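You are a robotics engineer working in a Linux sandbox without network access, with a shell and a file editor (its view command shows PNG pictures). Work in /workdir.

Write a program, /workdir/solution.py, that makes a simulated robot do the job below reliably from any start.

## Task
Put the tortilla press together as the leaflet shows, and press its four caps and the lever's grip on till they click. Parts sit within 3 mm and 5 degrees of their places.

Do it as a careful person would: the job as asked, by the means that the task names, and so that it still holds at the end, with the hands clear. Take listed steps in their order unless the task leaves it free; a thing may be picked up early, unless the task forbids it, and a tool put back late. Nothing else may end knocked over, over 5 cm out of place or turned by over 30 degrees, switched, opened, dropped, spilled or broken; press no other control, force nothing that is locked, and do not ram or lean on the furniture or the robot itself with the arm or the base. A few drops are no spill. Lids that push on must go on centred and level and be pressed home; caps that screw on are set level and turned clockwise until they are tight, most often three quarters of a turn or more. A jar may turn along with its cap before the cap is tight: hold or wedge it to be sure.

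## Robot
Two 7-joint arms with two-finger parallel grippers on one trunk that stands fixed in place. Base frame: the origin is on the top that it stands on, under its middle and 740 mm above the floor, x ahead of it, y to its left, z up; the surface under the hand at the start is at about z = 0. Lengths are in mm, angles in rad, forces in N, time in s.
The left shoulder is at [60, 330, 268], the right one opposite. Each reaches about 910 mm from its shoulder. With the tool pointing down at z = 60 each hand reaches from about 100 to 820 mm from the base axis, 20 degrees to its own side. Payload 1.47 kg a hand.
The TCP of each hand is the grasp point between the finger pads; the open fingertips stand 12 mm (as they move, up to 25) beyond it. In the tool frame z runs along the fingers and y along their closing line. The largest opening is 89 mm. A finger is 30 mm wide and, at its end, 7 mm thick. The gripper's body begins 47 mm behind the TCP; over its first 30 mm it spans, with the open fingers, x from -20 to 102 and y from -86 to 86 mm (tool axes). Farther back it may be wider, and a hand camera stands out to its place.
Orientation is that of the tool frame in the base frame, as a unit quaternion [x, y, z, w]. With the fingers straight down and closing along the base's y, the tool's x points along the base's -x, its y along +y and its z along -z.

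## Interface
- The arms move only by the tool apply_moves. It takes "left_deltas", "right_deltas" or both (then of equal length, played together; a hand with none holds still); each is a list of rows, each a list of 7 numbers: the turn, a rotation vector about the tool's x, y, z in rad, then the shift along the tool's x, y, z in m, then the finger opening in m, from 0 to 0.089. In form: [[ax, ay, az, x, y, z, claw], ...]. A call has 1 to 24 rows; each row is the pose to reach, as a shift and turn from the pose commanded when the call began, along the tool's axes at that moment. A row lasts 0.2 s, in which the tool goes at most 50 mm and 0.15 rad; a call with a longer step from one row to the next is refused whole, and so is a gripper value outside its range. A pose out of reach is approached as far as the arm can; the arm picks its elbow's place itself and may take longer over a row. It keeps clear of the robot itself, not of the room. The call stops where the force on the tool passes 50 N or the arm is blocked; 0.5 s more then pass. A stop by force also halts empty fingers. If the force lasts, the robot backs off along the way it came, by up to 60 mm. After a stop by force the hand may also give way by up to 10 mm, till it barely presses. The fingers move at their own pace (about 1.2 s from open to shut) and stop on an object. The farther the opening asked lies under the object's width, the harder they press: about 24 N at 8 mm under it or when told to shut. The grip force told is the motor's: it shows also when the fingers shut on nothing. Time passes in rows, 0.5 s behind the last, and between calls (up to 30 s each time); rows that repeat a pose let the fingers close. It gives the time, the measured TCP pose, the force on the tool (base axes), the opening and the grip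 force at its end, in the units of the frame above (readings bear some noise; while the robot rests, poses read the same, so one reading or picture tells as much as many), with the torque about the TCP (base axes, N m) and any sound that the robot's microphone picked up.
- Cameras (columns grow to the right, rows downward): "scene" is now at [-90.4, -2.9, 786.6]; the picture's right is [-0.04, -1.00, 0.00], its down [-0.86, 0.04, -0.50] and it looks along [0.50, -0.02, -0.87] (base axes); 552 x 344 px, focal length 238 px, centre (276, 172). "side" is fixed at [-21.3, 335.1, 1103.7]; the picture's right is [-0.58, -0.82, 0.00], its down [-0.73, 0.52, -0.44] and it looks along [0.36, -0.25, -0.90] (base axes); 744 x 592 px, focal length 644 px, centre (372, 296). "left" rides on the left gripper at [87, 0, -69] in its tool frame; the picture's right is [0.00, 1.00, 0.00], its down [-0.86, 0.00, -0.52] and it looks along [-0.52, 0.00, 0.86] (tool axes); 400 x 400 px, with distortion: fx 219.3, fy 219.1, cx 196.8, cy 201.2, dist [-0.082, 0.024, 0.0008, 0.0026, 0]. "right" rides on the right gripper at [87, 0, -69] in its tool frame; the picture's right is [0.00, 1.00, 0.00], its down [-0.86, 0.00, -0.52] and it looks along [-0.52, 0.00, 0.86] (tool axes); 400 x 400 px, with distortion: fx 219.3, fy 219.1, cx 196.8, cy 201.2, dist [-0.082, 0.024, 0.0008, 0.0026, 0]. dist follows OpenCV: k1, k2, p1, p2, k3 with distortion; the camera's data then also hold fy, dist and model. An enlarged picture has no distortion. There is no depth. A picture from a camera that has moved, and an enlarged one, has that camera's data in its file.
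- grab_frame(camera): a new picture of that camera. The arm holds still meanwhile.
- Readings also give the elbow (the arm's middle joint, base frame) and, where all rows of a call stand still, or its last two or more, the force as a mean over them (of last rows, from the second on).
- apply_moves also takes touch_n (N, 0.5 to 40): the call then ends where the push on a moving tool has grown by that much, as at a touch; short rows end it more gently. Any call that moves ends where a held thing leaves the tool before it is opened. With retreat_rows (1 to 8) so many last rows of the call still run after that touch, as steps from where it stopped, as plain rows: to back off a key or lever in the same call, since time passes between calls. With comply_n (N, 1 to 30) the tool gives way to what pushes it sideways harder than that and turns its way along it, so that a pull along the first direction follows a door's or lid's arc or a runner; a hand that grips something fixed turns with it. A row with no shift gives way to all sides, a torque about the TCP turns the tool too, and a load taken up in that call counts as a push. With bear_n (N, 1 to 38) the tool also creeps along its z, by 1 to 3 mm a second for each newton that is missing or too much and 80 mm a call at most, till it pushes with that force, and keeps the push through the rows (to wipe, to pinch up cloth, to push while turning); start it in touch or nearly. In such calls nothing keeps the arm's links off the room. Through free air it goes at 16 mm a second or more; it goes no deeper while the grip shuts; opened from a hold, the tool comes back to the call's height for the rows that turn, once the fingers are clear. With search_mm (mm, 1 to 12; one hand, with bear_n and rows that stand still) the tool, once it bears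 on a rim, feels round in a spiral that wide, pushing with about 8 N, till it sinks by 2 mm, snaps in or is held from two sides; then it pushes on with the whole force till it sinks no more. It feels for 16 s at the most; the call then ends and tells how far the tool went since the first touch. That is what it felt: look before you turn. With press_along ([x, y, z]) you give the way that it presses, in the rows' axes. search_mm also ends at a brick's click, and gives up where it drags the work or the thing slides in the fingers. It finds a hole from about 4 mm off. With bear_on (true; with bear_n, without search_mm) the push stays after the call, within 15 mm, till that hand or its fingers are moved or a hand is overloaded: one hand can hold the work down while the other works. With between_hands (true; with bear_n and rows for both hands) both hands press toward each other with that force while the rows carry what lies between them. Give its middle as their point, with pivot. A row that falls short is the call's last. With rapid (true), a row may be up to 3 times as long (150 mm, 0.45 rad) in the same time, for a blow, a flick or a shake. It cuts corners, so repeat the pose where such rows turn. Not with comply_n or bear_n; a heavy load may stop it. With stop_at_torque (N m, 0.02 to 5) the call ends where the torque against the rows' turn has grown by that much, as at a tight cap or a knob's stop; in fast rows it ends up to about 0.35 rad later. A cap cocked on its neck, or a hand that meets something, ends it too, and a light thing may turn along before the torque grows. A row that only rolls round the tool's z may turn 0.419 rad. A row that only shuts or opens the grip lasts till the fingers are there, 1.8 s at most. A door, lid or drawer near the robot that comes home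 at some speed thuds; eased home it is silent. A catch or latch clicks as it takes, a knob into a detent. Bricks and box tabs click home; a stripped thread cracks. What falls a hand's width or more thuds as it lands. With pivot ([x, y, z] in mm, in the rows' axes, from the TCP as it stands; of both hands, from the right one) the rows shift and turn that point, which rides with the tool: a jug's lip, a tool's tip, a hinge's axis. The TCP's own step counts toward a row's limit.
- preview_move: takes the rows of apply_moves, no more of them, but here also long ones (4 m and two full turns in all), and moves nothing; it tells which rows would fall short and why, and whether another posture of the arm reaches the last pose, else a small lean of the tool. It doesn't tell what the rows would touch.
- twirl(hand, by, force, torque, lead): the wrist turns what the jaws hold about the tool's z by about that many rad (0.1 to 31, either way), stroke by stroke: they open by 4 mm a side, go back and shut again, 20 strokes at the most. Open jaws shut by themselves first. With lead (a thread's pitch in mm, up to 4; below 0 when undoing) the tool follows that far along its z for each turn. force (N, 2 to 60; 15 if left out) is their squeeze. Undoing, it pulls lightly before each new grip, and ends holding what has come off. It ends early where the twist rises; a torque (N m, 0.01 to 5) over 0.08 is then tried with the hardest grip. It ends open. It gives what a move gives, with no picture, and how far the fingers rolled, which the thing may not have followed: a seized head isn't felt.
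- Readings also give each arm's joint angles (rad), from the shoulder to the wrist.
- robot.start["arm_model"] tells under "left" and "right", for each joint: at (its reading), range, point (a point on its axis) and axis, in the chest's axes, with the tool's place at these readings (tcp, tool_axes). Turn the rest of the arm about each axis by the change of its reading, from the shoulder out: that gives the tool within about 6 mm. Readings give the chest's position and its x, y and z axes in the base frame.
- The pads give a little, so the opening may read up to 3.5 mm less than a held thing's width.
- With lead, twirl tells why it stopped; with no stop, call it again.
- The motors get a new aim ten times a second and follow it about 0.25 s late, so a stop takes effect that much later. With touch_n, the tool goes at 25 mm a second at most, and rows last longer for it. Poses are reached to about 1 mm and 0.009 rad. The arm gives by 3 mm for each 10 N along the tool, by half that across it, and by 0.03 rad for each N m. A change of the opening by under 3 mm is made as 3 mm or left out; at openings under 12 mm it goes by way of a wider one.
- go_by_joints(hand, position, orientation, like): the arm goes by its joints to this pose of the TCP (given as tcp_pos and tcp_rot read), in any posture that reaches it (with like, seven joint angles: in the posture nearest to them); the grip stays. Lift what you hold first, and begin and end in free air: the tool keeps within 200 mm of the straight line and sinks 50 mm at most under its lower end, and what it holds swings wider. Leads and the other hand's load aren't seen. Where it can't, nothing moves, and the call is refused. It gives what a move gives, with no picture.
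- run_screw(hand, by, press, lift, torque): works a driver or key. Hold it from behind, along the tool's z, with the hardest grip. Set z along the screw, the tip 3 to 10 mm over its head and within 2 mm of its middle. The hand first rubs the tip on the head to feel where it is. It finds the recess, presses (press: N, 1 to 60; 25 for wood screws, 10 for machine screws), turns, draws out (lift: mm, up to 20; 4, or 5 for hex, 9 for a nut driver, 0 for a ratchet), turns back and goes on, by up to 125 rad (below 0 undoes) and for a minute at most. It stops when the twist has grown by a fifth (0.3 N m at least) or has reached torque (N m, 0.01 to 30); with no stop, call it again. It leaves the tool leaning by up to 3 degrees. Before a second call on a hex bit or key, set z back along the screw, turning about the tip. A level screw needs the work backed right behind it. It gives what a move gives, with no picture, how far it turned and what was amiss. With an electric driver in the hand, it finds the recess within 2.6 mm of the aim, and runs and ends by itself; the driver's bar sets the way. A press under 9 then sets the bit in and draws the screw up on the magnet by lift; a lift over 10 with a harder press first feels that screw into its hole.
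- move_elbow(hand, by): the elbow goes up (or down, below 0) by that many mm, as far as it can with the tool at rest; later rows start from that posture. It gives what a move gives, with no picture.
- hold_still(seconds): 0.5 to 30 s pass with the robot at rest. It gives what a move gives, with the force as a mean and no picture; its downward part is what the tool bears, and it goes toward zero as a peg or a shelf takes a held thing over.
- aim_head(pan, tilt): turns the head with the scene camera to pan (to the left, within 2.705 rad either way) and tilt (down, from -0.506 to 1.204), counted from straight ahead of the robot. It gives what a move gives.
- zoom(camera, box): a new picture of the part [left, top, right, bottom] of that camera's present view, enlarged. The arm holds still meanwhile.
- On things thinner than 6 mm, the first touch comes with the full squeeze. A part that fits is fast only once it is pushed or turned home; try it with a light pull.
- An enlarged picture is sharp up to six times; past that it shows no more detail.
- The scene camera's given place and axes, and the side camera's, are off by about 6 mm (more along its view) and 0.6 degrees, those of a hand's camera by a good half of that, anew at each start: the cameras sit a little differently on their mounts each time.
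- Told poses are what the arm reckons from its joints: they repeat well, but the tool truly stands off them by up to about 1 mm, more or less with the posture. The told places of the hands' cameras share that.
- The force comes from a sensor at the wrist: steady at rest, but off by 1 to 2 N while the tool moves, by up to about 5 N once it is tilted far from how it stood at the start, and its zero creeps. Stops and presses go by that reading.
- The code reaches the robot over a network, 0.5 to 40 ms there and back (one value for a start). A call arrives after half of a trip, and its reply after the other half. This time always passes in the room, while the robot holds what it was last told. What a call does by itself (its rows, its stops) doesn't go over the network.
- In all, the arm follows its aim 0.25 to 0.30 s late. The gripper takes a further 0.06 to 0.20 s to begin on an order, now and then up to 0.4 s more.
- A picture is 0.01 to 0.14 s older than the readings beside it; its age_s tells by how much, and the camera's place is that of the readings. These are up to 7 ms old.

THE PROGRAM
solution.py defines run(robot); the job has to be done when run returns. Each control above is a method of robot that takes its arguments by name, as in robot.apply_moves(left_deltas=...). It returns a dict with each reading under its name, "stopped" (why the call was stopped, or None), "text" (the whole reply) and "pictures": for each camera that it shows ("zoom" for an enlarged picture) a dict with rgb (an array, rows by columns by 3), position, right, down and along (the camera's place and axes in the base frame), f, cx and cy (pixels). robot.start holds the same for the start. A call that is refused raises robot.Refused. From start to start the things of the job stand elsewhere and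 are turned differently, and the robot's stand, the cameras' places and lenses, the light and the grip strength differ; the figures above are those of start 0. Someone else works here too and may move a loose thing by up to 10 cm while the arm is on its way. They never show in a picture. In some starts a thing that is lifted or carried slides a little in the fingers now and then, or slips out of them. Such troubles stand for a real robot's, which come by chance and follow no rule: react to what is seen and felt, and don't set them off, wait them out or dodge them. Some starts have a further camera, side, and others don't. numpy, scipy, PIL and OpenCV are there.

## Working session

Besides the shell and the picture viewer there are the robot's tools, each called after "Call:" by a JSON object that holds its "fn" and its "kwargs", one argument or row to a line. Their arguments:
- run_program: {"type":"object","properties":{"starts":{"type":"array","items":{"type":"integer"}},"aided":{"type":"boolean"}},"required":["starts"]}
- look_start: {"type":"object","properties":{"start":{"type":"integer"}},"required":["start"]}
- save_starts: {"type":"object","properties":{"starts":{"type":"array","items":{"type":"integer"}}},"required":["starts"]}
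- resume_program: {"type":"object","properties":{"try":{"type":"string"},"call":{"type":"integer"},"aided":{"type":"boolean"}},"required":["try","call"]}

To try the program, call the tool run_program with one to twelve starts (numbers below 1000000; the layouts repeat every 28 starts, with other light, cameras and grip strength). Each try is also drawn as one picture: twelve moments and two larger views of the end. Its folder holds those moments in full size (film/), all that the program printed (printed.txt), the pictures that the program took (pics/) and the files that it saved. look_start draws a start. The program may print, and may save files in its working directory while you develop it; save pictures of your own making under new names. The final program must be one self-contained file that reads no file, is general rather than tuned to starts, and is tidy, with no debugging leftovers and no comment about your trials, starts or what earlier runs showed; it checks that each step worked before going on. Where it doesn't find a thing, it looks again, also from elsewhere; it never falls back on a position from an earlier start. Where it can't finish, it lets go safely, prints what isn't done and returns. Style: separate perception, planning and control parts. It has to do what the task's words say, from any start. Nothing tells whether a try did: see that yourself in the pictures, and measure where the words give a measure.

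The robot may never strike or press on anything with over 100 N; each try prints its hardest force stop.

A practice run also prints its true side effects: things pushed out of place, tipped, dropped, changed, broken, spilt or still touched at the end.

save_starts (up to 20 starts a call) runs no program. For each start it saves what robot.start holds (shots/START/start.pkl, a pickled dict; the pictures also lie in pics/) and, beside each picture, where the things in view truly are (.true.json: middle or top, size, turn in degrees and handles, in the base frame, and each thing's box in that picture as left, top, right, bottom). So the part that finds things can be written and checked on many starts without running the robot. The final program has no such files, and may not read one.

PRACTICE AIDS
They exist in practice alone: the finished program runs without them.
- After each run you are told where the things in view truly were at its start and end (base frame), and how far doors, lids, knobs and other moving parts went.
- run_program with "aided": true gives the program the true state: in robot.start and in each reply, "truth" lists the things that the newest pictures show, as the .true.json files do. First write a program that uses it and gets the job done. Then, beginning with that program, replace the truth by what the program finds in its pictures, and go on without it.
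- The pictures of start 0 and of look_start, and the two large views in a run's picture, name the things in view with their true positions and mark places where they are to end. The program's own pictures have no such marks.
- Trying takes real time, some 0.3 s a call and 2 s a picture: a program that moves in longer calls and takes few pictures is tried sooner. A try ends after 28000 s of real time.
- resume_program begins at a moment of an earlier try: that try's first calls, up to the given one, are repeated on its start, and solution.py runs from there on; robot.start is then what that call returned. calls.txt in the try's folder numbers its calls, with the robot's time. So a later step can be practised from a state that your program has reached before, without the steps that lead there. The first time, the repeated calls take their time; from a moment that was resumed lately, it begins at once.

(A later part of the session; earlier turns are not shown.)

Call:
{"fn": "run_program", "kwargs": {
  "starts": [140,141,142,146,148,149,152,153,154,157,159,162]
}}

```text
start 140: the program ran to its end; ended at 912 s after 561 calls; force stops 0; side effects: none; picture: runs/032_start140/film.png
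truly, at the start (base frame, mm): press base middle [411.0, -41.0, 61.0], turned 5.0 degrees; thickness pin middle [188.0, -326.0, 14.0], turned -86.0 degrees; press leaf middle [383.0, 218.0, 31.0], turned 0.0 degrees; wear block middle [311.0, -346.0, 11.0], turned -164.0 degrees; press lever middle [369.0, -220.0, 36.0], turned 0.0 degrees; post cap middle [171.0, -214.0, 7.0], turned -81.0 degrees; post cap middle [202.0, -149.0, 19.0], turned -109.0 degrees; post cap middle [173.0, -62.0, 7.0], turned 99.0 degrees; post cap middle [169.0, 59.0, 7.0], turned 119.0 degrees; lever grip middle [385.0, -386.0, 18.0], turned -17.0 degrees; press board middle [352.0, -8.0, 14.0], turned -90.0 degrees; leaflet middle [631.0, 336.0, 133.0], turned -90.0 degrees
truly, at the end (base frame, mm): press base middle [412.0, -41.0, 61.0], turned 5.0 degrees; thickness pin middle [495.0, -34.0, 42.0], turned 56.0 degrees; press leaf middle [401.0, -42.0, 65.0], turned 5.0 degrees; wear block middle [410.0, -41.0, 74.0], turned -175.0 degrees; press lever middle [402.0, -42.0, 101.0], turned 5.0 degrees; post cap middle [521.0, -62.0, 108.0], turned 135.0 degrees; post cap middle [310.0, -89.0, 76.0], turned 18.0 degrees; post cap middle [303.0, -9.0, 76.0], turned -136.0 degrees; post cap middle [516.0, -2.0, 108.0], turned -117.0 degrees; lever grip middle [290.0, -51.0, 117.0], turned 62.0 degrees
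The press is put together.

start 141: the program ran to its end; ended at 861 s after 534 calls; force stops 0; side effects: none; picture: runs/032_start141/film.png
truly, at the start (base frame, mm): press base middle [372.0, 80.0, 61.0], turned -90.0 degrees; thickness pin middle [161.0, 25.0, 14.0], turned 64.0 degrees; press leaf middle [383.0, 318.0, 31.0], turned 0.0 degrees; wear block middle [333.0, -257.0, 11.0], turned -24.0 degrees; press lever middle [369.0, -120.0, 36.0], turned 0.0 degrees; post cap middle [226.0, -42.0, 19.0], turned 65.0 degrees; post cap middle [175.0, 75.0, 7.0], turned 120.0 degrees; post cap middle [237.0, 284.0, 19.0], turned -142.0 degrees; post cap middle [145.0, 181.0, 7.0], turned -169.0 degrees; lever grip middle [499.0, 116.0, 30.0], turned -179.0 degrees; leaflet middle [622.0, 382.0, 133.0], turned -90.0 degrees; press board middle [352.0, 92.0, 14.0], turned -90.0 degrees
truly, at the end (base frame, mm): press base middle [373.0, 80.0, 61.0], turned -90.0 degrees; thickness pin middle [373.0, -2.0, 43.0], turned 107.0 degrees; press leaf middle [374.0, 91.0, 65.0], turned -90.0 degrees; wear block middle [374.0, 82.0, 74.0], turned -90.0 degrees; press lever middle [374.0, 90.0, 101.0], turned -90.0 degrees; post cap middle [403.0, -28.0, 108.0], turned 95.0 degrees; post cap middle [343.0, -28.0, 108.0], turned 149.0 degrees; post cap middle [412.0, 185.0, 76.0], turned -120.0 degrees; post cap middle [332.0, 185.0, 76.0], turned 161.0 degrees; lever grip middle [374.0, 203.0, 117.0], turned 69.0 degrees
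The press is put together.

start 142: the program ran to its end; ended at 1438 s after 888 calls; force stops 0; side effects: none; picture: runs/032_start142/film.png
truly, at the start (base frame, mm): press base middle [322.0, 30.0, 61.0], turned -90.0 degrees; thickness pin middle [82.0, -83.0, 8.0], turned -70.0 degrees; press leaf middle [333.0, 268.0, 31.0], turned 0.0 degrees; wear block middle [349.0, -310.0, 11.0], turned 177.0 degrees; press lever middle [319.0, -170.0, 36.0], turned 0.0 degrees; post cap middle [90.0, -105.0, 7.0], turned 174.0 degrees; post cap middle [98.0, 38.0, 7.0], turned -39.0 degrees; post cap middle [195.0, 40.0, 19.0], turned -26.0 degrees; post cap middle [254.0, -269.0, 14.0], turned -21.0 degrees; lever grip middle [405.0, -248.0, 30.0], turned -5.0 degrees; leaflet middle [572.0, 332.0, 133.0], turned -90.0 degrees; press board middle [302.0, 42.0, 14.0], turned -90.0 degrees
truly, at the end (base frame, mm): press base middle [322.0, 30.0, 61.0], turned -90.0 degrees; thickness pin middle [82.0, -83.0, 8.0], turned -70.0 degrees; press leaf middle [333.0, 268.0, 31.0], turned 0.0 degrees; wear block middle [349.0, -310.0, 11.0], turned 177.0 degrees; press lever middle [319.0, -170.0, 36.0], turned 0.0 degrees; post cap middle [90.0, -105.0, 7.0], turned 174.0 degrees; post cap middle [98.0, 38.0, 7.0], turned -39.0 degrees; post cap middle [195.0, 40.0, 19.0], turned -26.0 degrees; post cap middle [254.0, -269.0, 14.0], turned -21.0 degrees; lever grip middle [405.0, -248.0, 30.0], turned -5.0 degrees
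Not done: thickness pin (there is no way to take the pin)
Not done: leaf (not begun)
Not done: cap 1 on the short posts (not begun)
Not done: cap 2 on the short posts (not begun)
Not done: wear block (not begun)
Not done: lever (not begun)
Not done: cap 1 on the tall posts (not begun)
Not done: cap 2 on the tall posts (not begun)
Not done: grip (not begun)

start 146: the program ran to its end; ended at 1185 s after 695 calls; force stops 0; side effects: none; picture: runs/032_start146/film.png
truly, at the start (base frame, mm): press base middle [372.0, -71.0, 61.0], turned -90.0 degrees; thickness pin middle [180.0, -314.0, 15.0], turned 168.0 degrees; press leaf middle [383.0, 168.0, 31.0], turned 0.0 degrees; wear block middle [332.0, -338.0, 23.0], turned 0.0 degrees; press lever middle [369.0, -270.0, 36.0], turned 0.0 degrees; post cap middle [155.0, -135.0, 7.0], turned 22.0 degrees; post cap middle [162.0, -30.0, 7.0], turned 162.0 degrees; post cap middle [132.0, -235.0, 7.0], turned 8.0 degrees; post cap middle [157.0, 98.0, 7.0], turned 131.0 degrees; lever grip middle [536.0, -1.0, 16.0], turned 99.0 degrees; leaflet middle [630.0, 285.0, 133.0], turned -88.0 degrees; press board middle [352.0, -58.0, 14.0], turned -90.0 degrees
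truly, at the end (base frame, mm): press base middle [373.0, -71.0, 61.0], turned -90.0 degrees; thickness pin middle [373.0, -154.0, 43.0], turned -78.0 degrees; press leaf middle [373.0, -59.0, 65.0], turned -90.0 degrees; wear block middle [374.0, -67.0, 74.0], turned 90.0 degrees; press lever middle [373.0, -60.0, 101.0], turned -90.0 degrees; post cap middle [403.0, -178.0, 108.0], turned 52.0 degrees; post cap middle [413.0, 35.0, 76.0], turned 169.0 degrees; post cap middle [343.0, -178.0, 108.0], turned 9.0 degrees; post cap middle [333.0, 35.0, 76.0], turned 161.0 degrees; lever grip middle [374.0, 52.0, 117.0], turned -66.0 degrees
The press is put together.

start 148: the simulator could not run this start; take another

start 149: the simulator could not run this start; take another

start 152: the simulator could not run this start; take another

start 153: the program ran to its end; ended at 810 s after 483 calls; force stops 0; side effects: none; picture: runs/032_start153/film.png
truly, at the start (base frame, mm): press base middle [372.0, 30.0, 61.0], turned -90.0 degrees; thickness pin middle [249.0, -291.0, 14.0], turned -113.0 degrees; press leaf middle [383.0, 268.0, 31.0], turned 0.0 degrees; wear block middle [332.0, -238.0, 23.0], turned 0.0 degrees; press lever middle [369.0, -170.0, 36.0], turned 0.0 degrees; post cap middle [243.0, 170.0, 19.0], turned 39.0 degrees; post cap middle [220.0, 32.0, 19.0], turned -23.0 degrees; post cap middle [211.0, 235.0, 19.0], turned 71.0 degrees; post cap middle [178.0, -202.0, 13.0], turned -164.0 degrees; lever grip middle [402.0, -337.0, 18.0], turned -85.0 degrees; leaflet middle [622.0, 332.0, 133.0], turned -90.0 degrees; press board middle [352.0, 42.0, 14.0], turned -90.0 degrees
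truly, at the end (base frame, mm): press base middle [373.0, 30.0, 61.0], turned -90.0 degrees; thickness pin middle [373.0, -53.0, 43.0], turned 21.0 degrees; press leaf middle [373.0, 41.0, 65.0], turned -90.0 degrees; wear block middle [373.0, 31.0, 74.0], turned 89.0 degrees; press lever middle [373.0, 40.0, 101.0], turned -90.0 degrees; post cap middle [412.0, 135.0, 76.0], turned -51.0 degrees; post cap middle [332.0, 135.0, 76.0], turned 7.0 degrees; post cap middle [343.0, -78.0, 108.0], turned 116.0 degrees; post cap middle [403.0, -78.0, 108.0], turned 14.0 degrees; lever grip middle [374.0, 152.0, 117.0], turned 140.0 degrees
The press is put together.

start 154: the program ran to its end; ended at 892 s after 552 calls; force stops 0; side effects: none; picture: runs/032_start154/film.png
truly, at the start (base frame, mm): press base middle [423.0, 47.0, 61.0], turned 169.0 degrees; thickness pin middle [298.0, -227.0, 14.0], turned -78.0 degrees; press leaf middle [383.0, 318.0, 31.0], turned 0.0 degrees; wear block middle [475.0, -270.0, 11.0], turned -68.0 degrees; press lever middle [369.0, -120.0, 36.0], turned 0.0 degrees; post cap middle [206.0, 99.0, 19.0], turned 103.0 degrees; post cap middle [218.0, 278.0, 19.0], turned 109.0 degrees; post cap middle [137.0, -215.0, 7.0], turned -46.0 degrees; post cap middle [181.0, -145.0, 14.0], turned 169.0 degrees; lever grip middle [378.0, -248.0, 16.0], turned 179.0 degrees; press board middle [352.0, 92.0, 14.0], turned -90.0 degrees; leaflet middle [622.0, 382.0, 133.0], turned -90.0 degrees
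truly, at the end (base frame, mm): press base middle [423.0, 46.0, 61.0], turned 169.0 degrees; thickness pin middle [343.0, 63.0, 43.0], turned 112.0 degrees; press leaf middle [434.0, 43.0, 65.0], turned 169.0 degrees; wear block middle [425.0, 45.0, 74.0], turned -11.0 degrees; press lever middle [434.0, 44.0, 101.0], turned 169.0 degrees; post cap middle [519.0, -13.0, 76.0], turned -88.0 degrees; post cap middle [535.0, 65.0, 76.0], turned -45.0 degrees; post cap middle [324.0, 97.0, 108.0], turned -124.0 degrees; post cap middle [312.0, 38.0, 108.0], turned 113.0 degrees; lever grip middle [544.0, 22.0, 117.0], turned 93.0 degrees
The press is put together.

start 157: the program ran to its end; ended at 2818 s after 1812 calls; force stops 0; side effects: none; picture: runs/032_start157/film.png
truly, at the start (base frame, mm): press base middle [321.0, 89.0, 61.0], turned -90.0 degrees; thickness pin middle [96.0, -39.0, 14.0], turned -129.0 degrees; press leaf middle [332.0, 327.0, 31.0], turned 0.0 degrees; wear block middle [451.0, 70.0, 23.0], turned -82.0 degrees; press lever middle [318.0, -111.0, 36.0], turned 0.0 degrees; post cap middle [97.0, 55.0, 7.0], turned -37.0 degrees; post cap middle [178.0, 327.0, 19.0], turned 137.0 degrees; post cap middle [128.0, -180.0, 13.0], turned 52.0 degrees; post cap middle [166.0, 51.0, 19.0], turned -32.0 degrees; lever grip middle [293.0, -250.0, 18.0], turned 27.0 degrees; press board middle [301.0, 101.0, 14.0], turned -90.0 degrees; leaflet middle [572.0, 382.0, 133.0], turned -90.0 degrees
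truly, at the end (base frame, mm): press base middle [321.0, 89.0, 61.0], turned -90.0 degrees; thickness pin middle [322.0, 7.0, 43.0], turned -6.0 degrees; press leaf middle [322.0, 101.0, 65.0], turned -90.0 degrees; wear block middle [322.0, 93.0, 74.0], turned 90.0 degrees; press lever middle [255.0, -1.0, 53.0], turned 3.0 degrees; post cap middle [97.0, 55.0, 7.0], turned -37.0 degrees; post cap middle [361.0, 195.0, 76.0], turned -73.0 degrees; post cap middle [128.0, -179.0, 13.0], turned 52.0 degrees; post cap middle [281.0, 195.0, 76.0], turned -126.0 degrees; lever grip middle [293.0, -250.0, 18.0], turned 27.0 degrees
Not done: lever (the lever is not to be seen)
Not done: cap 1 on the tall posts (not begun)
Not done: cap 2 on the tall posts (not begun)
Not done: grip (not begun)

start 159: the program ran to its end; ended at 1105 s after 663 calls; force stops 0; side effects: none; picture: runs/032_start159/film.png
truly, at the start (base frame, mm): press base middle [372.0, -20.0, 61.0], turned -90.0 degrees; thickness pin middle [214.0, -352.0, 14.0], turned 25.0 degrees; press leaf middle [383.0, 218.0, 31.0], turned 0.0 degrees; wear block middle [410.0, -372.0, 11.0], turned 62.0 degrees; press lever middle [369.0, -220.0, 36.0], turned 0.0 degrees; post cap middle [157.0, -35.0, 7.0], turned 100.0 degrees; post cap middle [174.0, -100.0, 7.0], turned 156.0 degrees; post cap middle [150.0, 155.0, 7.0], turned 167.0 degrees; post cap middle [141.0, 102.0, 7.0], turned -162.0 degrees; lever grip middle [490.0, -341.0, 16.0], turned -176.0 degrees; press board middle [352.0, -8.0, 14.0], turned -90.0 degrees; leaflet middle [622.0, 282.0, 133.0], turned -90.0 degrees
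truly, at the end (base frame, mm): press base middle [373.0, -20.0, 61.0], turned -90.0 degrees; thickness pin middle [374.0, -103.0, 43.0], turned -133.0 degrees; press leaf middle [373.0, -8.0, 65.0], turned -90.0 degrees; wear block middle [373.0, -17.0, 74.0], turned -90.0 degrees; press lever middle [373.0, -9.0, 101.0], turned -91.0 degrees; post cap middle [343.0, -127.0, 108.0], turned -12.0 degrees; post cap middle [403.0, -127.0, 108.0], turned 65.0 degrees; post cap middle [413.0, 86.0, 76.0], turned 13.0 degrees; post cap middle [333.0, 86.0, 76.0], turned -132.0 degrees; lever grip middle [374.0, 103.0, 117.0], turned 56.0 degrees
The press is put together.

start 162: the program ran to its end; ended at 961 s after 587 calls; force stops 0; side effects: none; picture: runs/032_start162/film.png
truly, at the start (base frame, mm): press base middle [382.0, 26.0, 59.0], turned -3.0 degrees; thickness pin middle [113.0, -140.0, 14.0], turned -89.0 degrees; press leaf middle [333.0, 318.0, 31.0], turned 0.0 degrees; wear block middle [287.0, -243.0, 11.0], turned 175.0 degrees; press lever middle [319.0, -120.0, 36.0], turned 0.0 degrees; post cap middle [123.0, -31.0, 7.0], turned -140.0 degrees; post cap middle [198.0, 289.0, 19.0], turned -66.0 degrees; post cap middle [112.0, -94.0, 7.0], turned 170.0 degrees; post cap middle [111.0, 108.0, 7.0], turned -64.0 degrees; lever grip middle [375.0, -229.0, 18.0], turned 2.0 degrees; leaflet middle [572.0, 382.0, 133.0], turned -90.0 degrees; press board middle [302.0, 92.0, 14.0], turned -90.0 degrees
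truly, at the end (base frame, mm): press base middle [384.0, 26.0, 59.0], turned -2.0 degrees; thickness pin middle [466.0, 23.0, 39.0], turned -137.0 degrees; press leaf middle [373.0, 27.0, 63.0], turned -2.0 degrees; wear block middle [383.0, 26.0, 72.0], turned 177.0 degrees; press lever middle [374.0, 27.0, 99.0], turned -3.0 degrees; post cap middle [280.0, 71.0, 76.0], turned 37.0 degrees; post cap middle [493.0, 52.0, 105.0], turned -129.0 degrees; post cap middle [277.0, -9.0, 76.0], turned -35.0 degrees; post cap middle [490.0, -8.0, 105.0], turned 178.0 degrees; lever grip middle [262.0, 32.0, 117.0], turned 28.0 degrees
The press is put together.
```

```bash
cd /workdir
cp -r src src_ctx7b; cp solution.py dev/final_032.py; ls runs/032_start157; head -5 runs/032_start157/calls.txt | cut -c1-250; grep -n -i -E "stopped|left the tool|thud" runs/032_start157/calls.txt | cut -c1-200 | head -20
```

```text
calls.txt
film
film.png
pics
printed.txt
solution.py
1 2.0 s go_by_joints
2 7.2 s go_by_joints
3 8.3 s aim_head
4 8.3 s grab_frame
5 8.3 s zoom
```

View /workdir/runs/032_start157/film.png

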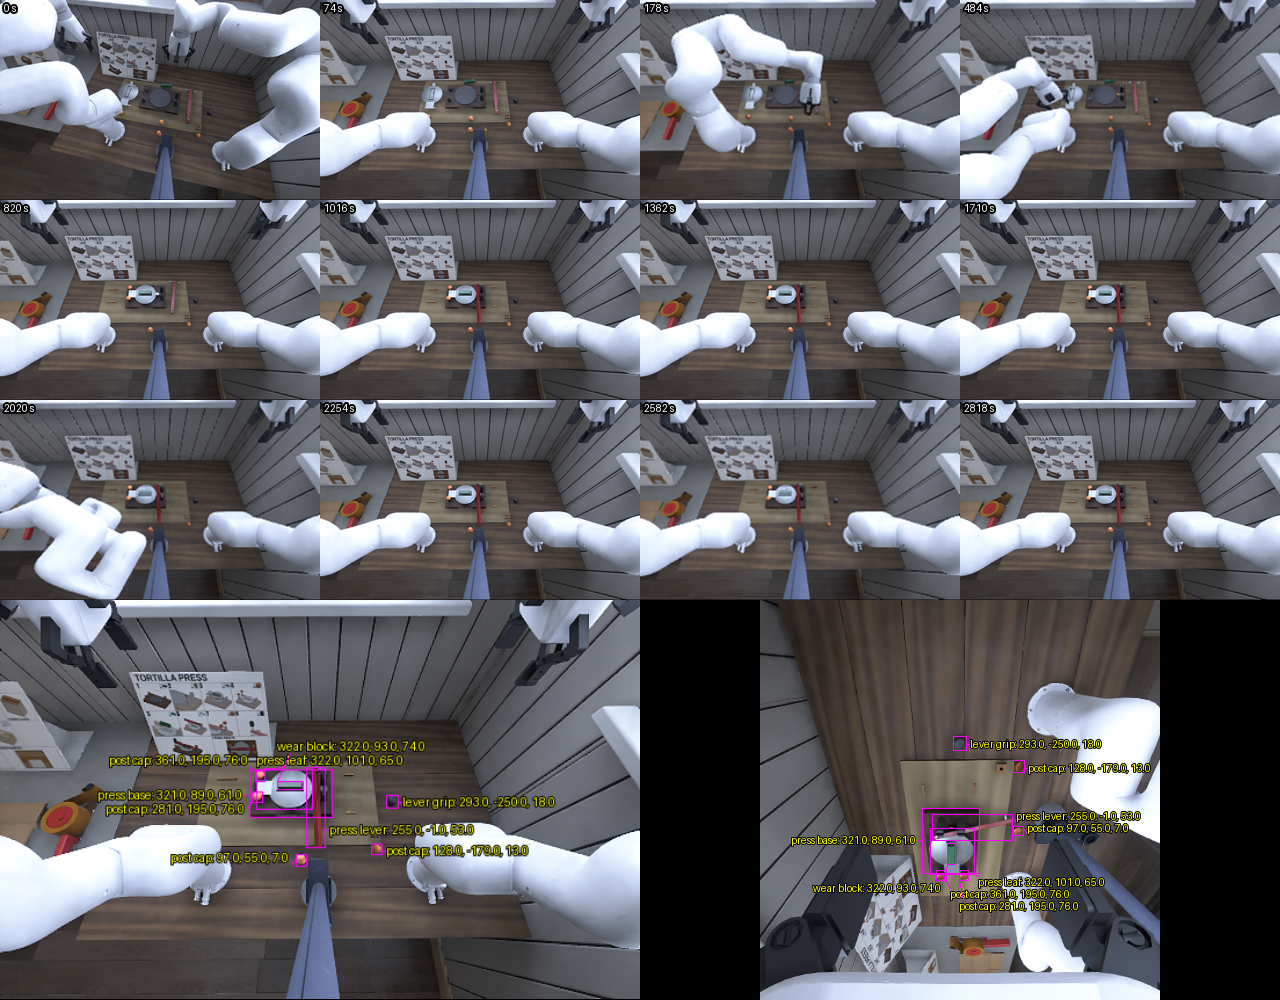

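```bash
cd /workdir && awk '$2>820 && $2<1000' runs/032_start157/calls.txt | awk '{printf "%s:%d:%s ",$1,$2,substr($4,1,4)}' | fold -w 220; echo; ls runs/032_start157/pics | sed -n '1,3p;$p'; ls runs/032_start157/pics | wc -l; ls runs/032_start157/film; cat dev/hooks.py; cat dev/x3.py dev/state_lit.py | head -40
```

```text
474:820:zoom 475:820:zoom 476:820:zoom 477:821:zoom 478:821:zoom 479:821:zoom 480:826:appl 481:828:go_b 482:829:hold 483:829:zoom 484:834:go_b 485:835:hold 486:835:zoom 487:844:go_b 488:845:hold 489:845:zoom 490:850:go_b
 491:851:hold 492:851:zoom 493:855:appl 494:858:go_b 495:858:prev 496:862:appl 497:862:prev 498:863:hold 499:863:zoom 500:865:appl 501:868:appl 502:869:appl 503:871:appl 504:872:appl 505:875:go_b 506:876:appl 507:878:app
l 508:882:go_b 509:883:aim_ 510:883:grab 511:884:zoom 512:884:zoom 513:884:zoom 514:885:zoom 515:885:zoom 516:885:zoom 517:892:appl 518:898:go_b 519:899:hold 520:899:zoom 521:903:go_b 522:905:hold 523:905:zoom 524:909:go
_b 525:910:aim_ 526:910:grab 527:911:zoom 528:911:zoom 529:911:zoom 530:912:zoom 531:912:zoom 532:912:zoom 533:922:go_b 534:924:hold 535:924:zoom 536:928:go_b 537:930:hold 538:930:zoom 539:935:go_b 540:936:hold 541:936:z
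oom 542:937:hold 543:938:zoom 544:939:hold 545:939:zoom 546:941:hold 547:941:zoom 548:942:hold 549:942:zoom 550:943:hold 551:944:zoom 552:945:hold 553:945:zoom 554:952:go_b 555:952:prev 556:955:appl 557:956:hold 558:956:
zoom 559:958:appl 560:960:go_b 561:961:hold 562:961:zoom 563:970:go_b 564:971:hold 565:972:zoom 566:973:hold 567:973:zoom 568:974:hold 569:975:zoom 570:976:hold 571:976:zoom 572:977:hold 573:978:zoom 574:979:hold 575:979
:zoom 576:981:hold 577:981:zoom 578:987:go_b 579:988:hold 580:989:zoom 581:991:go_b 582:993:hold 583:993:zoom 584:996:go_b 585:998:hold 586:998:zoom 
000_left.json
000_left.png
000_right.json
999_zoom.png
1310
00_0s.png
01_74s.png
02_178s.png
03_484s.png
04_820s.png
05_1016s.png
06_1362s.png
07_1710s.png
08_2020s.png
09_2254s.png
10_2582s.png
11_2818s.png
# ---------------- development hooks ----------------
import pickle, time, traceback
np.set_printoptions(precision=1, suppress=True, linewidth=200)
DEV = dict(n=0, job=None)
def _fmt(w):
    if isinstance(w, Fit) and w.thing is None: return 'NOTHING'
    if isinstance(w, Fit): return '[%s sh %.2f sc %.0f]' % (tell(w.thing), w.share, w.score)
    if isinstance(w, Thing): return tell(w)
    if isinstance(w, Transfer): return 'cost %.1f %s pick %s lean %.0f place %s lean %.0f open %.0f' % (w.cost, w.side, w.pick[:3,3], np.degrees(angle(w.pick[:3,2],-Z)), w.place[:3,3], np.degrees(angle(w.place[:3,2],-Z)), w.opening)
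    if isinstance(w, np.ndarray) and w.shape == (6,): return '%s%s' % (w[:3], np.degrees(w[3:]))
    if isinstance(w, float): return '%.2f' % w
    if isinstance(w, str) and 'as much as was asked' in w: return 'TOUCH'
    return str(w)[:110]
LOG = open('log.txt', 'w', buffering=1)
def note(*words):
    j = DEV['job']; line = 't%.0f c%d v%d ' % (j.link.readings['t'], DEV.get('calls', 0), DEV['n']) + ' '.join(_fmt(w) for w in words)
    LOG.write(line + '\n')
    if words[0] == 'SETBACK' and not isinstance(words[1], Setback): LOG.write(traceback.format_exc()); print('BUG', traceback.format_exc()[-300:])
    if VERBOSE or (words[0] == 'SETBACK' and DEV.setdefault('sb', []).append(0) is None and len(DEV['sb']) < 9): print(line.replace('SETBACK ', '').replace('the ', '').replace('stopped', '')[:100])
    for w in words:
        if isinstance(w, Fit) and SAVE and w.thing:
            DEV['k'] = DEV.get('k', 0) + 1
            im = np.hstack([draw(v, [w.thing], scale=400 / v.rgb.shape[0]) for v in w.views[:4]])
            cv2.imwrite('fit%03d_v%d_%s.jpg' % (DEV['k'], DEV['n'], words[0].replace(' ', '_')), im)
_call = Link.__call__
def _logged(self, control, **a):
    r = _call(self, control, **a); DEV['calls'] = DEV.get('calls', 0) + 1
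    extra = {k: v for k, v in r.items() if 'sound' in k or 'heard' in k}
    if r.get('stopped') and 'as much as was asked' not in r['stopped'] or extra: note('  !', control, r.get('stopped'), extra)
    if control == 'preview_move' and 'every row' not in r['text']: LOG.write(r['text'][:400] + '\n')
    if 'truth' in r and r['truth']: DEV['truth'] = r['truth']
    CALLS.write('%d %s %s\n' % (DEV['calls'], control, ' | '.join(r['text'].split('\n'))[:1500]))
    if control == 'zoom': DEV['pic'] = r['pictures']['zoom']
    return r
CALLS = open('replies.txt', 'w', buffering=1)
Link.__call__ = _logged
_look = Arm.look
def _saving(self, points):
    v = _look(self, points); DEV['n'] += 1
    if SAVE: pickle.dump(dict(pic=DEV['pic'], pose=v.pose, tool=self.tool, opening=self.opening, side=self.side, truth=DEV.get('truth')), open('v%03d.pkl' % DEV['n'], 'wb'))
    return v
Arm.look = _saving
_hlook = Head.look
def _hsaving(self):
    w, t = _hlook(self); DEV['h'] = DEV.get('h', 0) + 1
    if SAVE: pickle.dump([dict(rgb=v.rgb.astype('u1'), position=v.eye, right=v.pose[:3,0], down=v.pose[:3,1], along=v.pose[:3,2], f=v.focal, cx=v.middle[0]+.5, cy=v.middle[1]+.5) for v in [w] + t], open('h%03d.pkl' % DEV['h'], 'wb'))
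    return w, t
Head.look = _hsaving
_adv = Job.advance
def _saving_state(self, step):
    _dump(self); return _adv(self, step)
def _dump(j):
    T = lambda t: (t.kind, t.pose)
    b = j.bench
    if b.base: pickle.dump(dict(base=T(b.base), board=T(b.board), fixed=[T(t) for t in b.fixed], loose=[T(t) for t in b.loose], fitted={k: T(t) for k, t in b.fitted.items()}, mounts={s: a.mount for s, a in j.pilot.arms.items()}, head=j.scout.head.correction, held={s: a.held and T(a.held) for s, a in j.pilot.arms.items()}, aim={s: a.aim for s, a in j.pilot.arms.items()}, claw={s: a.claw for s, a in j.pilot.arms.items()}, readings={k: v for k, v in j.link.readings.items() if k not in ('pictures', 'truth')}, barred=j.hands.barred), open('state%04d.pkl' % DEV.get('calls', 0), 'wb'))
Job.advance = _saving_state
_pn = Job.plan_next
def _pn2(self, step, part):
    _dump(self); t0 = time.process_time(); r = _pn(self, step, part)
    if time.process_time() - t0 > 10: note('slow plan', time.process_time() - t0)
    return r
Job.plan_next = _pn2
def run(robot):
    job = DEV['job'] = Job(robot)
    try: main(job)
    except Exception: print(traceback.format_exc()[-400:]); LOG.write(traceback.format_exc())
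def main(job): job.do(); note('END', job.faults, 'cpu', time.process_time())
def restore(job, path):
    d=pickle.load(open(path,'rb')); b=job.bench; T=lambda x:x and Thing(*x)
    b.base,b.board,b.fixed,b.loose,b.fitted=T(d['base']),T(d['board']),list(map(T,d['fixed'])),list(map(T,d['loose'])),{k:T(v) for k,v in d['fitted'].items()}
    for s,a in job.pilot.arms.items(): a.mount,a.held=d['mounts'][s],T(d['held'][s]); a.claw=d['claw'][s]
    job.scout.head.correction,job.scout.head.calibrated=d['head'],True; job.surveyed=True
    return d
def main(job):
    open('s.pkl','wb').write(STATE); restore(job,'s.pkl')
    arm=job.pilot.arms['right']; arm.claw=0.0; zero=arm.reading('force'); L=job.pilot.arms['left']; b=job.bench
    caps=[b.on_base(b.fitted['cap %d on the tall posts'%k]) for k in (1,2)]; lever=b.on_base(b.fitted['lever']); grip=b.on_base(b.fitted['grip'])
    c=Clearance(b,L,arm)
    mid=Thing('cap',level((caps[0].centre+grip.centre)/2*[1,1,0]+[0,-40,90]))
    opts=[o for o in plan_viewpoints(c,mid,(25,35,45))]
    opts.sort(key=lambda o:angle(o.ray,X)+o.cost/20)
    for o in opts:
        try: job.pilot.follow(L,c,o.tool); break
        except Setback as s: pass
    print(o.ray)
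    def show(tag):
        out=[]
        for t in caps+[grip]:
            v=L.look(about(t.surface,10)); f=track(t,[v],leeway((1,1,2),1),b.things(),grid(3,3,3,step=.8),each_view=FIXED)
            r=f.thing.centre-t.centre; out.append('%s %.2f t%.1f (%.2f)'%(r[:2],r[2],np.degrees(angle(f.thing.axis,Z)),f.share)); note('w',f)
        print(tag,(arm.reading('force')-zero).round(1),arm.tool[2,3],' | '.join(out))
    show('')
    def go(d):
        r=job.link('apply_moves',**arm.rows(shifted(arm.aim,d*Z),30,2)); arm.aim=shifted(arm.aim,d*Z); show(r.get('heard')); return r.get('heard')
    go(-7); go(-5)
    for k in range(12):
        go(-2)
        if arm.reading('force')[2]>38: break
    for k in range(8): go(4)
    go(10)
STATE=b'\x80\x04\x95\xf2\x0c\x00\x00\x00\x00\x00\x00}\x94(\x8c\x04base\x94h\x01\x8c\x16numpy._core.multiarray\x94\x8c\x0c_reconstruct\x94\x93\x94\x8c\x05numpy\x94\x8c\x07ndarray\x94\x93\x94K\x00\x85\x94C\x01b\x94\x87\x94R\x94(K\x01K\x04K\x04\x86\x94h\x05\x8c\x05dtype\x94\x93\x94\x8c\x02f8\x94\x89\x88\x87\x94R\x94(K\x03\x8c\x01<\x94NNNJ\xff\xff\xff\xffJ\xff\xff\xff\xffK\x00t\x94b\x89C\x80\xea\x87V\x00j\xf8r?:\x7fe\xd3\xcf\xff\xef?\xe0\x01t\tQEt\xbfZ\xe2\xe3\x9c\xd7Zw@\xef\xfa\xef~\xe9\xff\xef\xbf[\xc3\xbc\x02\xe8\xf8r?\xfd\xec"\xf3\x9b\xdc\x15?/\xccM\x82\x06r@@\xea\xdd\x90\xea\xcf\xde\x1b?@\xd4\x9b\x19\xdbDt?m\xdc\xa0O\xe6\xff\xef?\xb3\'r=\xc0\xe9&@\x00\x00\x00\x00\x00\x00\x00\x00\x00\x00\x00\x00\x00\x00\x00\x00\x00\x00\x00\x00\x00\x00\x00\x00\x00\x00\x00\x00\x00\x00\xf0?\x94t\x94b\x86\x94\x8c\x05board\x94h\x17h\x04h\x07K\x00\x85\x94h\t\x87\x94R\x94(K\x01K\x04K\x04\x86\x94h\x11\x89C\x80\xc3vx^\xbf\xff\xef?\x99b\x04\xdd5\x06|\xbf\xb0\x87#N\xb0\x8ao\xbf\x9a{a!\xf8\x1fv@\x02\xe2\x9b\xc2\xc3\xf3{?\x95\x14"T\xb9\xff\xef?\xf0\xa5CY1\xb1r\xbfS\xc7\xc9\x90\xd1tE@m\xc0\xd1T\xe5\xcbo?X\x93\xa4M~\x95r?\xf5v\t\x9e\xda\xff\xef?\xf7E\xe1\xd4\x97!\xf9\xbf\x00\x00\x00\x00\x00\x00\x00\x00\x00\x00\x00\x00\x00\x00\x00\x00\x00\x00\x00\x00\x00\x00\x00\x00\x00\x00\x00\x00\x00\x00\xf0?\x94t\x94b\x86\x94\x8c\x05fixed\x94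]\x94(\x8c\x06stands\x94h\x1a\x86\x94\x8c\x07leaflet\x94h\x04h\x07K\x00\x85\x94h\t\x87\x94R\x94(K\x01K\x04K\x04\x86\x94h\x11\x89C\x80\xb2\x8a(.X\xef\xeb?\x03\xa2\xb9\xc9k\x94\xa6\xbf\x93\xd7Z\x96\x0c\x17\xdf?C\xc8\xbf\x07N\xe3\x80@\xb5\xfd\xd4x\xd2\x11\xaa?\xc8\x95i\x01_\xf5\xef?\x1a\xeb\x93FPTK\xbfB\x96\xa9aS&u@:D\n\xb2\x1e\x0c\xdf\xbf\xad\xcc\x94[\xe7\x12\x9a?\xde\x8c\x92\x02v\xf8\xeb?\xdc\xf7\xda\xe9\x10\x0b\xbc\xbf\x00\x00\x00\x00\x00\x00\x00\x00\x00\x00\x00\x00\x00\x00\x00\x00\x00\x00\x00\x00\x00\x00\x00\x00\x00\x00\x00\x00\x00\x00\xf0?\x94t\x94b\x86\x94e\x8c\x05loose\x94]\x94\x8c\x06fitted\x94}\x94(\x8c\rthickness pin\x94\x8c\x03pin\x94h\x04h\x07K\x00\x85\x94h\t\x87\x94R\x94(K\x01K\x04K\x04\x86\x94h\x11\x89C\x80\x02\x00\x00\x00\x00\x00\xf0?UK\xcd<\xc4\x83x\xbcr\xe5\x8a\xba\xa2Q\xab\xbc~\xc9-b\xf9vU@UK\xcd<\xc4\x83x\xbc\xf5\xff\xff\xff\xff\xff\xef?\xbe\x80s`Ib\x9b<\xfc\x1f\x00\xe7\xa2\xb4\xa3\xbfr\xe5\x8a\xba\xa2Q\xab\xbc\xbe\x80s`Ib\x9b<\xfb\xff\xff\xff\xff\xff\xef?\xf9\xff\xff\xff\xff\xff0@\x00\x00\x00\x00\x00\x00\x00\x00\x00\x00\x00\x00\x00\x00\x00\x00\x00\x00\x00\x00\x00\x00\x00\x00\x00\x00\x00\x00\x00\x00\xf0?\x94t\x94b\x86\x94\x8c\x04leaf\x94h8h\x04h\x07K\x00\x85\x94h\t\x87\x94R\x94(K\x01K\x04K\x04\x86\x94h\x11\x89C\x80\x02\x00\x00\x00\x00\x00\xf0?UK\xcd<\xc4\x83x\xbcr\xe5\x8a\xba\xa2Q\xab\xbc\xe2(\xb2s\x03\xe3\xe2?UK\xcd<\xc4\x83x\xbc\xf5\xff\xff\xff\xff\xff\xef?\xbe\x80s`Ib\x9b<\xf9\xc7\x9f\x94;\xb1\xc1?r\xe5\x8a\xba\xa2Q\xab\xbc\xbe\x80s`Ib\x9b<\xfb\xff\xff\xff\xff\xff\xef?\xfe\xff\xff\xff\xff\xffE@\x00\x00\x00\x00\x00\x00\x00\x00\x00\x00\x00\x00\x00\x00\x00\x00\x00\x00\x00\x00\x00\x00\x00\x00\x00\x00\x00\x00\x00\x00\xf0?\x94t\x94b\x86\x94\x8c\x18cap 1 on the short posts\x94\x8c\x03cap\x94h\x04h\x07K\x00\x85\x94h\t\x87\x94R\x94(K\x01K\x04K\x04\x86\x94h\x11\x89C\x80\x02\x00\x00\x00\x00\x00\xf0?UK\xcd<\xc4\x83x\xbcr\xe5\x8a\xba\xa2Q\xab\xbc\xac\x15\xe6j\xed\xc6Y\xc0UK\xcd<\xc4\x83x\xbc\xf5\xff\xff\xff\xff\xff\xef?\xbe\x80s`Ib\x9b<p\xd0fK\x08\x16D@r\xe5\x8a\xba\xa2Q\xab\xbc\xbe\x80s`Ib\x9b<\xfb\xff\xff\xff\xff\xff\xef?fffff\xa6L@\x00\x00\x00\x00\x00\x00\x00\x00\x00\x00\x00\x00\x00\x00\x00\x00\x00\x00\x00\x00\x00\x00\x00\x00\x00\x00\x00\x00\x00\x00\xf0?\x94t\x94b\x86\x94\x8c\x18cap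 2 on the short posts\x94hAh\x04h\x07K\x00\x85\x94h\t\x87\x94R\x94(K\x01K\x04K\x04\x86\x94h\x11\x89C\x80\x02\x00\x00\x00\x00\x00\xf0?UK\xcd<\xc4\x83x\xbcr\xe5\x8a\xba\xa2Q\xab\xbc\x9c\xee0\xc5\xf0\xc4Y\xc0UK\xcd<\xc4\x83x\xbc\xf5\xff\xff\xff\xff\xff\xef?\xbe\x80s`Ib\x9b<\xe8f)SD\xfdC\xc0r\xe5\x8a\xba\xa2Q\xab\xbc\xbe\x80s`Ib\x9b<\xfb\xff\xff\xff\xff\xff\xef?fffff\xa6L@\x00\x00\x00\x00\x00\x00\x00\x00\x00\x00\x00\x00\x00\x00\x00\x00\x00\x00\x00\x00\x00\x00\x00\x00\x00\x00\x00\x00\x00\x00\xf0?\x94t\x94b\x86\x94\x8c\nwear block\x94\x8c\x05block\x94h\x04h\x07K\x00\x85\x94h\t\x87\x94R\x94(K\x01K\x04K\x04\x86\x94h\x11\x89C\x80\x04\x00\x00\x00\x00\x00\xf0?\xa1\xb9\xb1Iw\xc0\x88\xbcb\x9cd\x11hQ\xbb\xbc`T\x7fy\x96\xee\xe0?L\x9bL\x8b\xec\xfb\x88\xbc\xea\xff\xff\xff\xff\xff\xef?:\xb5\xb9h\xcck\xab<\xc0\xff\xf5lq\x1f\xa4\xbf\xd8\xd2%e\x86Q\xbb\xbc\x0fyCZ\x1aq\xab<\xf6\xff\xff\xff\xff\xff\xef?\xfa\xff\xff\xff\xff\x7fN@\x00\x00\x00\x00\x00\x00\x00\x00\x00\x00\x00\x00\x00\x00\x00\x00\x00\x00\x00\x00\x00\x00\x00\x00\x00\x00\x00\x00\x00\x00\xf0?\x94t\x94b\x86\x94\x8c\x05lever\x94hZh\x04h\x07K\x00\x85\x94h\t\x87\x94R\x94(K\x01K\x04K\x04\x86\x94h\x11\x89C\x80\x02\x00\x00\x00\x00\x00\xf0?UK\xcd<\xc4\x83x\xbcr\xe5\x8a\xba\xa2Q\xab\xbc[\x9f\x9fz\x9bx[@UK\xcd<\xc4\x83x\xbc\xf5\xff\xff\xff\xff\xff\xef?\xbe\x80s`Ib\x9b<\xfa\xc7\xd3\xf9\xe6\x8f\xd0?r\xe5\x8a\xba\xa2Q\xab\xbc\xbe\x80s`Ib\x9b<\xfb\xff\xff\xff\xff\xff\xef?\xfb\xff\xff\xff\xff\xffQ@\x00\x00\x00\x00\x00\x00\x00\x00\x00\x00\x00\x00\x00\x00\x00\x00\x00\x00\x00\x00\x00\x00\x00\x00\x00\x00\x00\x00\x00\x00\xf0?\x94t\x94b\x86\x94\x8c\x17cap 1 on the tall posts\x94hAh\x04h\x07K\x00\x85\x94h\t\x87\x94R\x94(K\x01K\x04K\x04\x86\x94h\x11\x89C\x80\x02\x00\x00\x00\x00\x00\xf0?UK\xcd<\xc4\x83x\xbcr\xe5\x8a\xba\xa2Q\xab\xbc\x0b^\xc8\x08#\x82[@UK\xcd<\xc4\x83x\xbc\xf5\xff\xff\xff\xff\xff\xef?\xbe\x80s`Ib\x9b<\x807\xc1C\x83\x02>@r\xe5\x8a\xba\xa2Q\xab\xbc\xbe\x80s`Ib\x9b<\xfb\xff\xff\xff\xff\xff\xef?.3333SV@\x00\x00\x00\x00\x00\x00\x00\x00\x00\x00\x00\x00\x00\x00\x00\x00\x00\x00\x00\x00\x00\x00\x00\x00\x00\x00\x00\x00\x00\x00\xf0?\x94t\x94b\x86\x94\x8c\x17cap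 2 on the tall posts\x94hAh\x04h\x07K\x00\x85\x94h\t\x87\x94R\x94(K\x01K\x04K\x04\x86\x94h\x11\x89C\x80\x02\x00\x00\x00\x00\x00\xf0?UK\xcd<\xc4\x83x\xbcr\xe5\x8a\xba\xa2Q\xab\xbc$:\xc30\xca\x80[@UK\xcd<\xc4\x83x\xbc\xf5\xff\xff\xff\xff\xff\xef?\xbe\x80s`Ib\x9b< st\xc9\xa0)>\xc0r\xe5\x8a\xba\xa2Q\xab\xbc\xbe\x80s`Ib\x9b<\xfb\xff\xff\xff\xff\xff\xef?.3333SV@\x00\x00\x00\x00\x00\x00\x00\x00\x00\x00\x00\x00\x00\x00\x00\x00\x00\x00\x00\x00\x00\x00\x00\x00\x00\x00\x00\x00\x00\x00\xf0?\x94t\x94b\x86\x94\x8c\x04grip\x94hrh\x04h\x07K\x00\x85\x94h\t\x87\x94R\x94(K\x01K\x04K\x04\x86\x94h\x11\x89C\x80\x04\x00\x00\x00\x00\x00\xf0?\xa1\xb9\xb1Iw\xc0\x88\xbcb\x9cd\x11hQ\xbb\xbcH\x14\x84\x8f\xf9\x00^\xc0L\x9bL\x8b\xec\xfb\x88\xbc\xea\xff\xff\xff\xff\xff\xef?:\xb5\xb9h\xcck\xab<\xc0\x02\xef=\xdb\xb0q?\xd8\xd2%e\x86Q\xbb\xbc\x0fyCZ\x1aq\xab<\xf6\xff\xff\xff\xff\xff\xef?\xfc\xff\xff\xff\xff\x7fU@\x00\x00\x00\x00\x00\x00\x00\x00\x00\x00\x00\x00\x00\x00\x00\x00\x00\x00\x00\x00\x00\x00\x00\x00\x00\x00\x00\x00\x00\x00\xf0?\x94t\x94b\x86\x94u\x8c\x06mounts\x94}\x94(\x8c\x04left\x94h\x04h\x07K\x00\x85\x94h\t\x87\x94R\x94(K\x01K\x04K\x04\x86\x94h\x11\x89C\x80/\xfe?z6\xde\x7f?\xea\x04\x15.0\x83\xeb\xbf\x1d\x1b\xee\xdd\x18W\xe0\xbfIZ\xc1P:\xfbV@\x13\xe5\xd6\x83\xc0\xff\xef?\xa5U\xfd\xba\xe3\x9c{?I\x81}II\xd4o?\xe4\r<\xb7\\\xb1\xfc?\xbf\xd7\\\xaa\x1d\xb3\x1a?d\x7fj\xd87W\xe0\xbfT\xa5\xfe\x97g\x83\xeb?\xa9\xe1TN\x9d\xf9Q\xc0\x00\x00\x00\x00\x00\x00\x00\x00\x00\x00\x00\x00\x00\x00\x00\x00\x00\x00\x00\x00\x00\x00\x00\x00\x00\x00\x00\x00\x00\x00\xf0?\x94t\x94b\x8c\x05right\x94h\x04h\x07K\x00\x85\x94h\t\x87\x94R\x94(K\x01K\x04K\x04\x86\x94h\x11\x89C\x80a*X\xbdC m\xbf\xa4\x86\x8f\xcd\xe7o\xeb\xbf\\\xa4s\xa9\xc6w\xe0\xbf\x05\x19\xf0\xeb`aV@\xc1\xb9^\xaa\xd4\xff\xef?\x1f<\x00\xc4c%3\xbf\xe6F\x0f\\\xe2Mz\xbf(\x10&\xc5\x90:\x10\xc0\x08_s\xf5\r\xf0u?2\xf3\xa4>\xe0w\xe0\xbf\x0f\x8ej\xd3\xc4o\xeb?\x01\r\xa9\xabY\'R\xc0\x00\x00\x00\x00\x00\x00\x00\x00\x00\x00\x00\x00\x00\x00\x00\x00\x00\x00\x00\x00\x00\x00\x00\x00\x00\x00\x00\x00\x00\x00\xf0?\x94t\x94bu\x8c\x04head\x94h\x04h\x07K\x00\x85\x94h\t\x87\x94R\x94(K\x01K\x06\x85\x94h\x11\x89C0\x06\xbdv\xce/\xb0!@\x80\xeb\x8dQ\xa5\xa2\r@@\xbc\x1dV\xf9\t.@\x1fzv\xae5\x90A?\xc4\xbfy\xc24\xdb}\xbf\xd5\x04wC\xce3y\xbf\x94t\x94b\x8c\x04held\x94}\x94(h|Nh\x83Nu\x8c\x03aim\x94}\x94(h|h\x04h\x07K\x00\x85\x94h\t\x87\x94R\x94(K\x01K\x04K\x04\x86\x94h\x11\x89C\x80\x07\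\\x143&\xa6\x91\xbc\x00\x00\x00\x00\x00\x00\xf0?\x00\x00\x00\x00\x00\x00\x00\x00\x00\x00\x00\x00\x00\xc0r@\x00\x00\x00\x00\x00\x00\xf0?\x07\\\x143&\xa6\x91<\x00\x00\x00\x00\x00\x00\x00\x00\x00\x00\x00\x00\x00\xa0t@\x00\x00\x00\x00\x00\x00\x00\x00\x00\x00\x00\x00\x00\x00\x00\x00\x00\x00\x00\x00\x00\x00\xf0\xbf\x00\x00\x00\x00\x00@\x80@\x00\x00\x00\x00\x00\x00\x00\x00\x00\x00\x00\x00\x00\x00\x00\x00\x00\x00\x00\x00\x00\x00\x00\x00\x00\x00\x00\x00\x00\x00\xf0?\x94t\x94bh\x83h\x04h\x07K\x00\x85\x94h\t\x87\x94R\x94(K\x01K\x04K\x04\x86\x94h\x11\x89C\x80\x1d\xe6\x12\xed\xc5\xf4\xef\xbf\x00\x00\x00\x00\x00\x00\x00\x00\xf8\xc8\xefH\xc7\xcb\xaa?br\xc3\xfa\x1e\x88w@\x00\x00\x00\x00\x00\x00\x00\x00\x00\x00\x00\x00\x00\x00\xf0?\x00\x00\x00\x00\x00\x00\x00\x00\xea\x7f\xa8B\x86,c@\xf8\xc8\xefH\xc7\xcb\xaa\xbf\x00\x00\x00\x00\x00\x00\x00\x00\x1d\xe6\x12\xed\xc5\xf4\xef\xbf\xf9\xa0\x1df"\\n@\x00\x00\x00\x00\x00\x00\x00\x00\x00\x00\x00\x00\x00\x00\x00\x00\x00\x00\x00\x00\x00\x00\x00\x00\x00\x00\x00\x00\x00\x00\xf0?\x94t\x94bu\x8c\x04claw\x94}\x94(h|G@V@\x00\x00\x00\x00\x00h\x83G@V@\x00\x00\x00\x00\x00u\x8c\x06barred\x94]\x94h|h\x04h\x07K\x00\x85\x94h\t\x87\x94R\x94(K\x01K\x04K\x04\x86\x94h\x11\x89C\x80\xd6\x8d\x9d\xf0\t\xdd\xee?\xe3)\xab\x05\xa7\x87\x89?m\xeb\x00\xc0\xf8\xe2\xd0?\x9b9\xcf\x17\x93\xfce@\xdf@+\xc2\x02\xa0\x88?\xdb\xf0\xc0\x0c]\xff\xef\xbf]\x97\x8e=Y\xf2j?(\t;7F\x16J@u\xf8\x1e\xbfN\xe3\xd0?\xabh\xec\x03k\xb4\x9b\xbcx\x92[\x1d\xa7\xdd\xee\xbf#!\xf6\xf0ZrB@\x00\x00\x00\x00\x00\x00\x00\x00\x00\x00\x00\x00\x00\x00\x00\x00\x00\x00\x00\x00\x00\x00\x00\x00\x00\x00\x00\x00\x00\x00\xf0?\x94t\x94b\x86\x94au.'
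```

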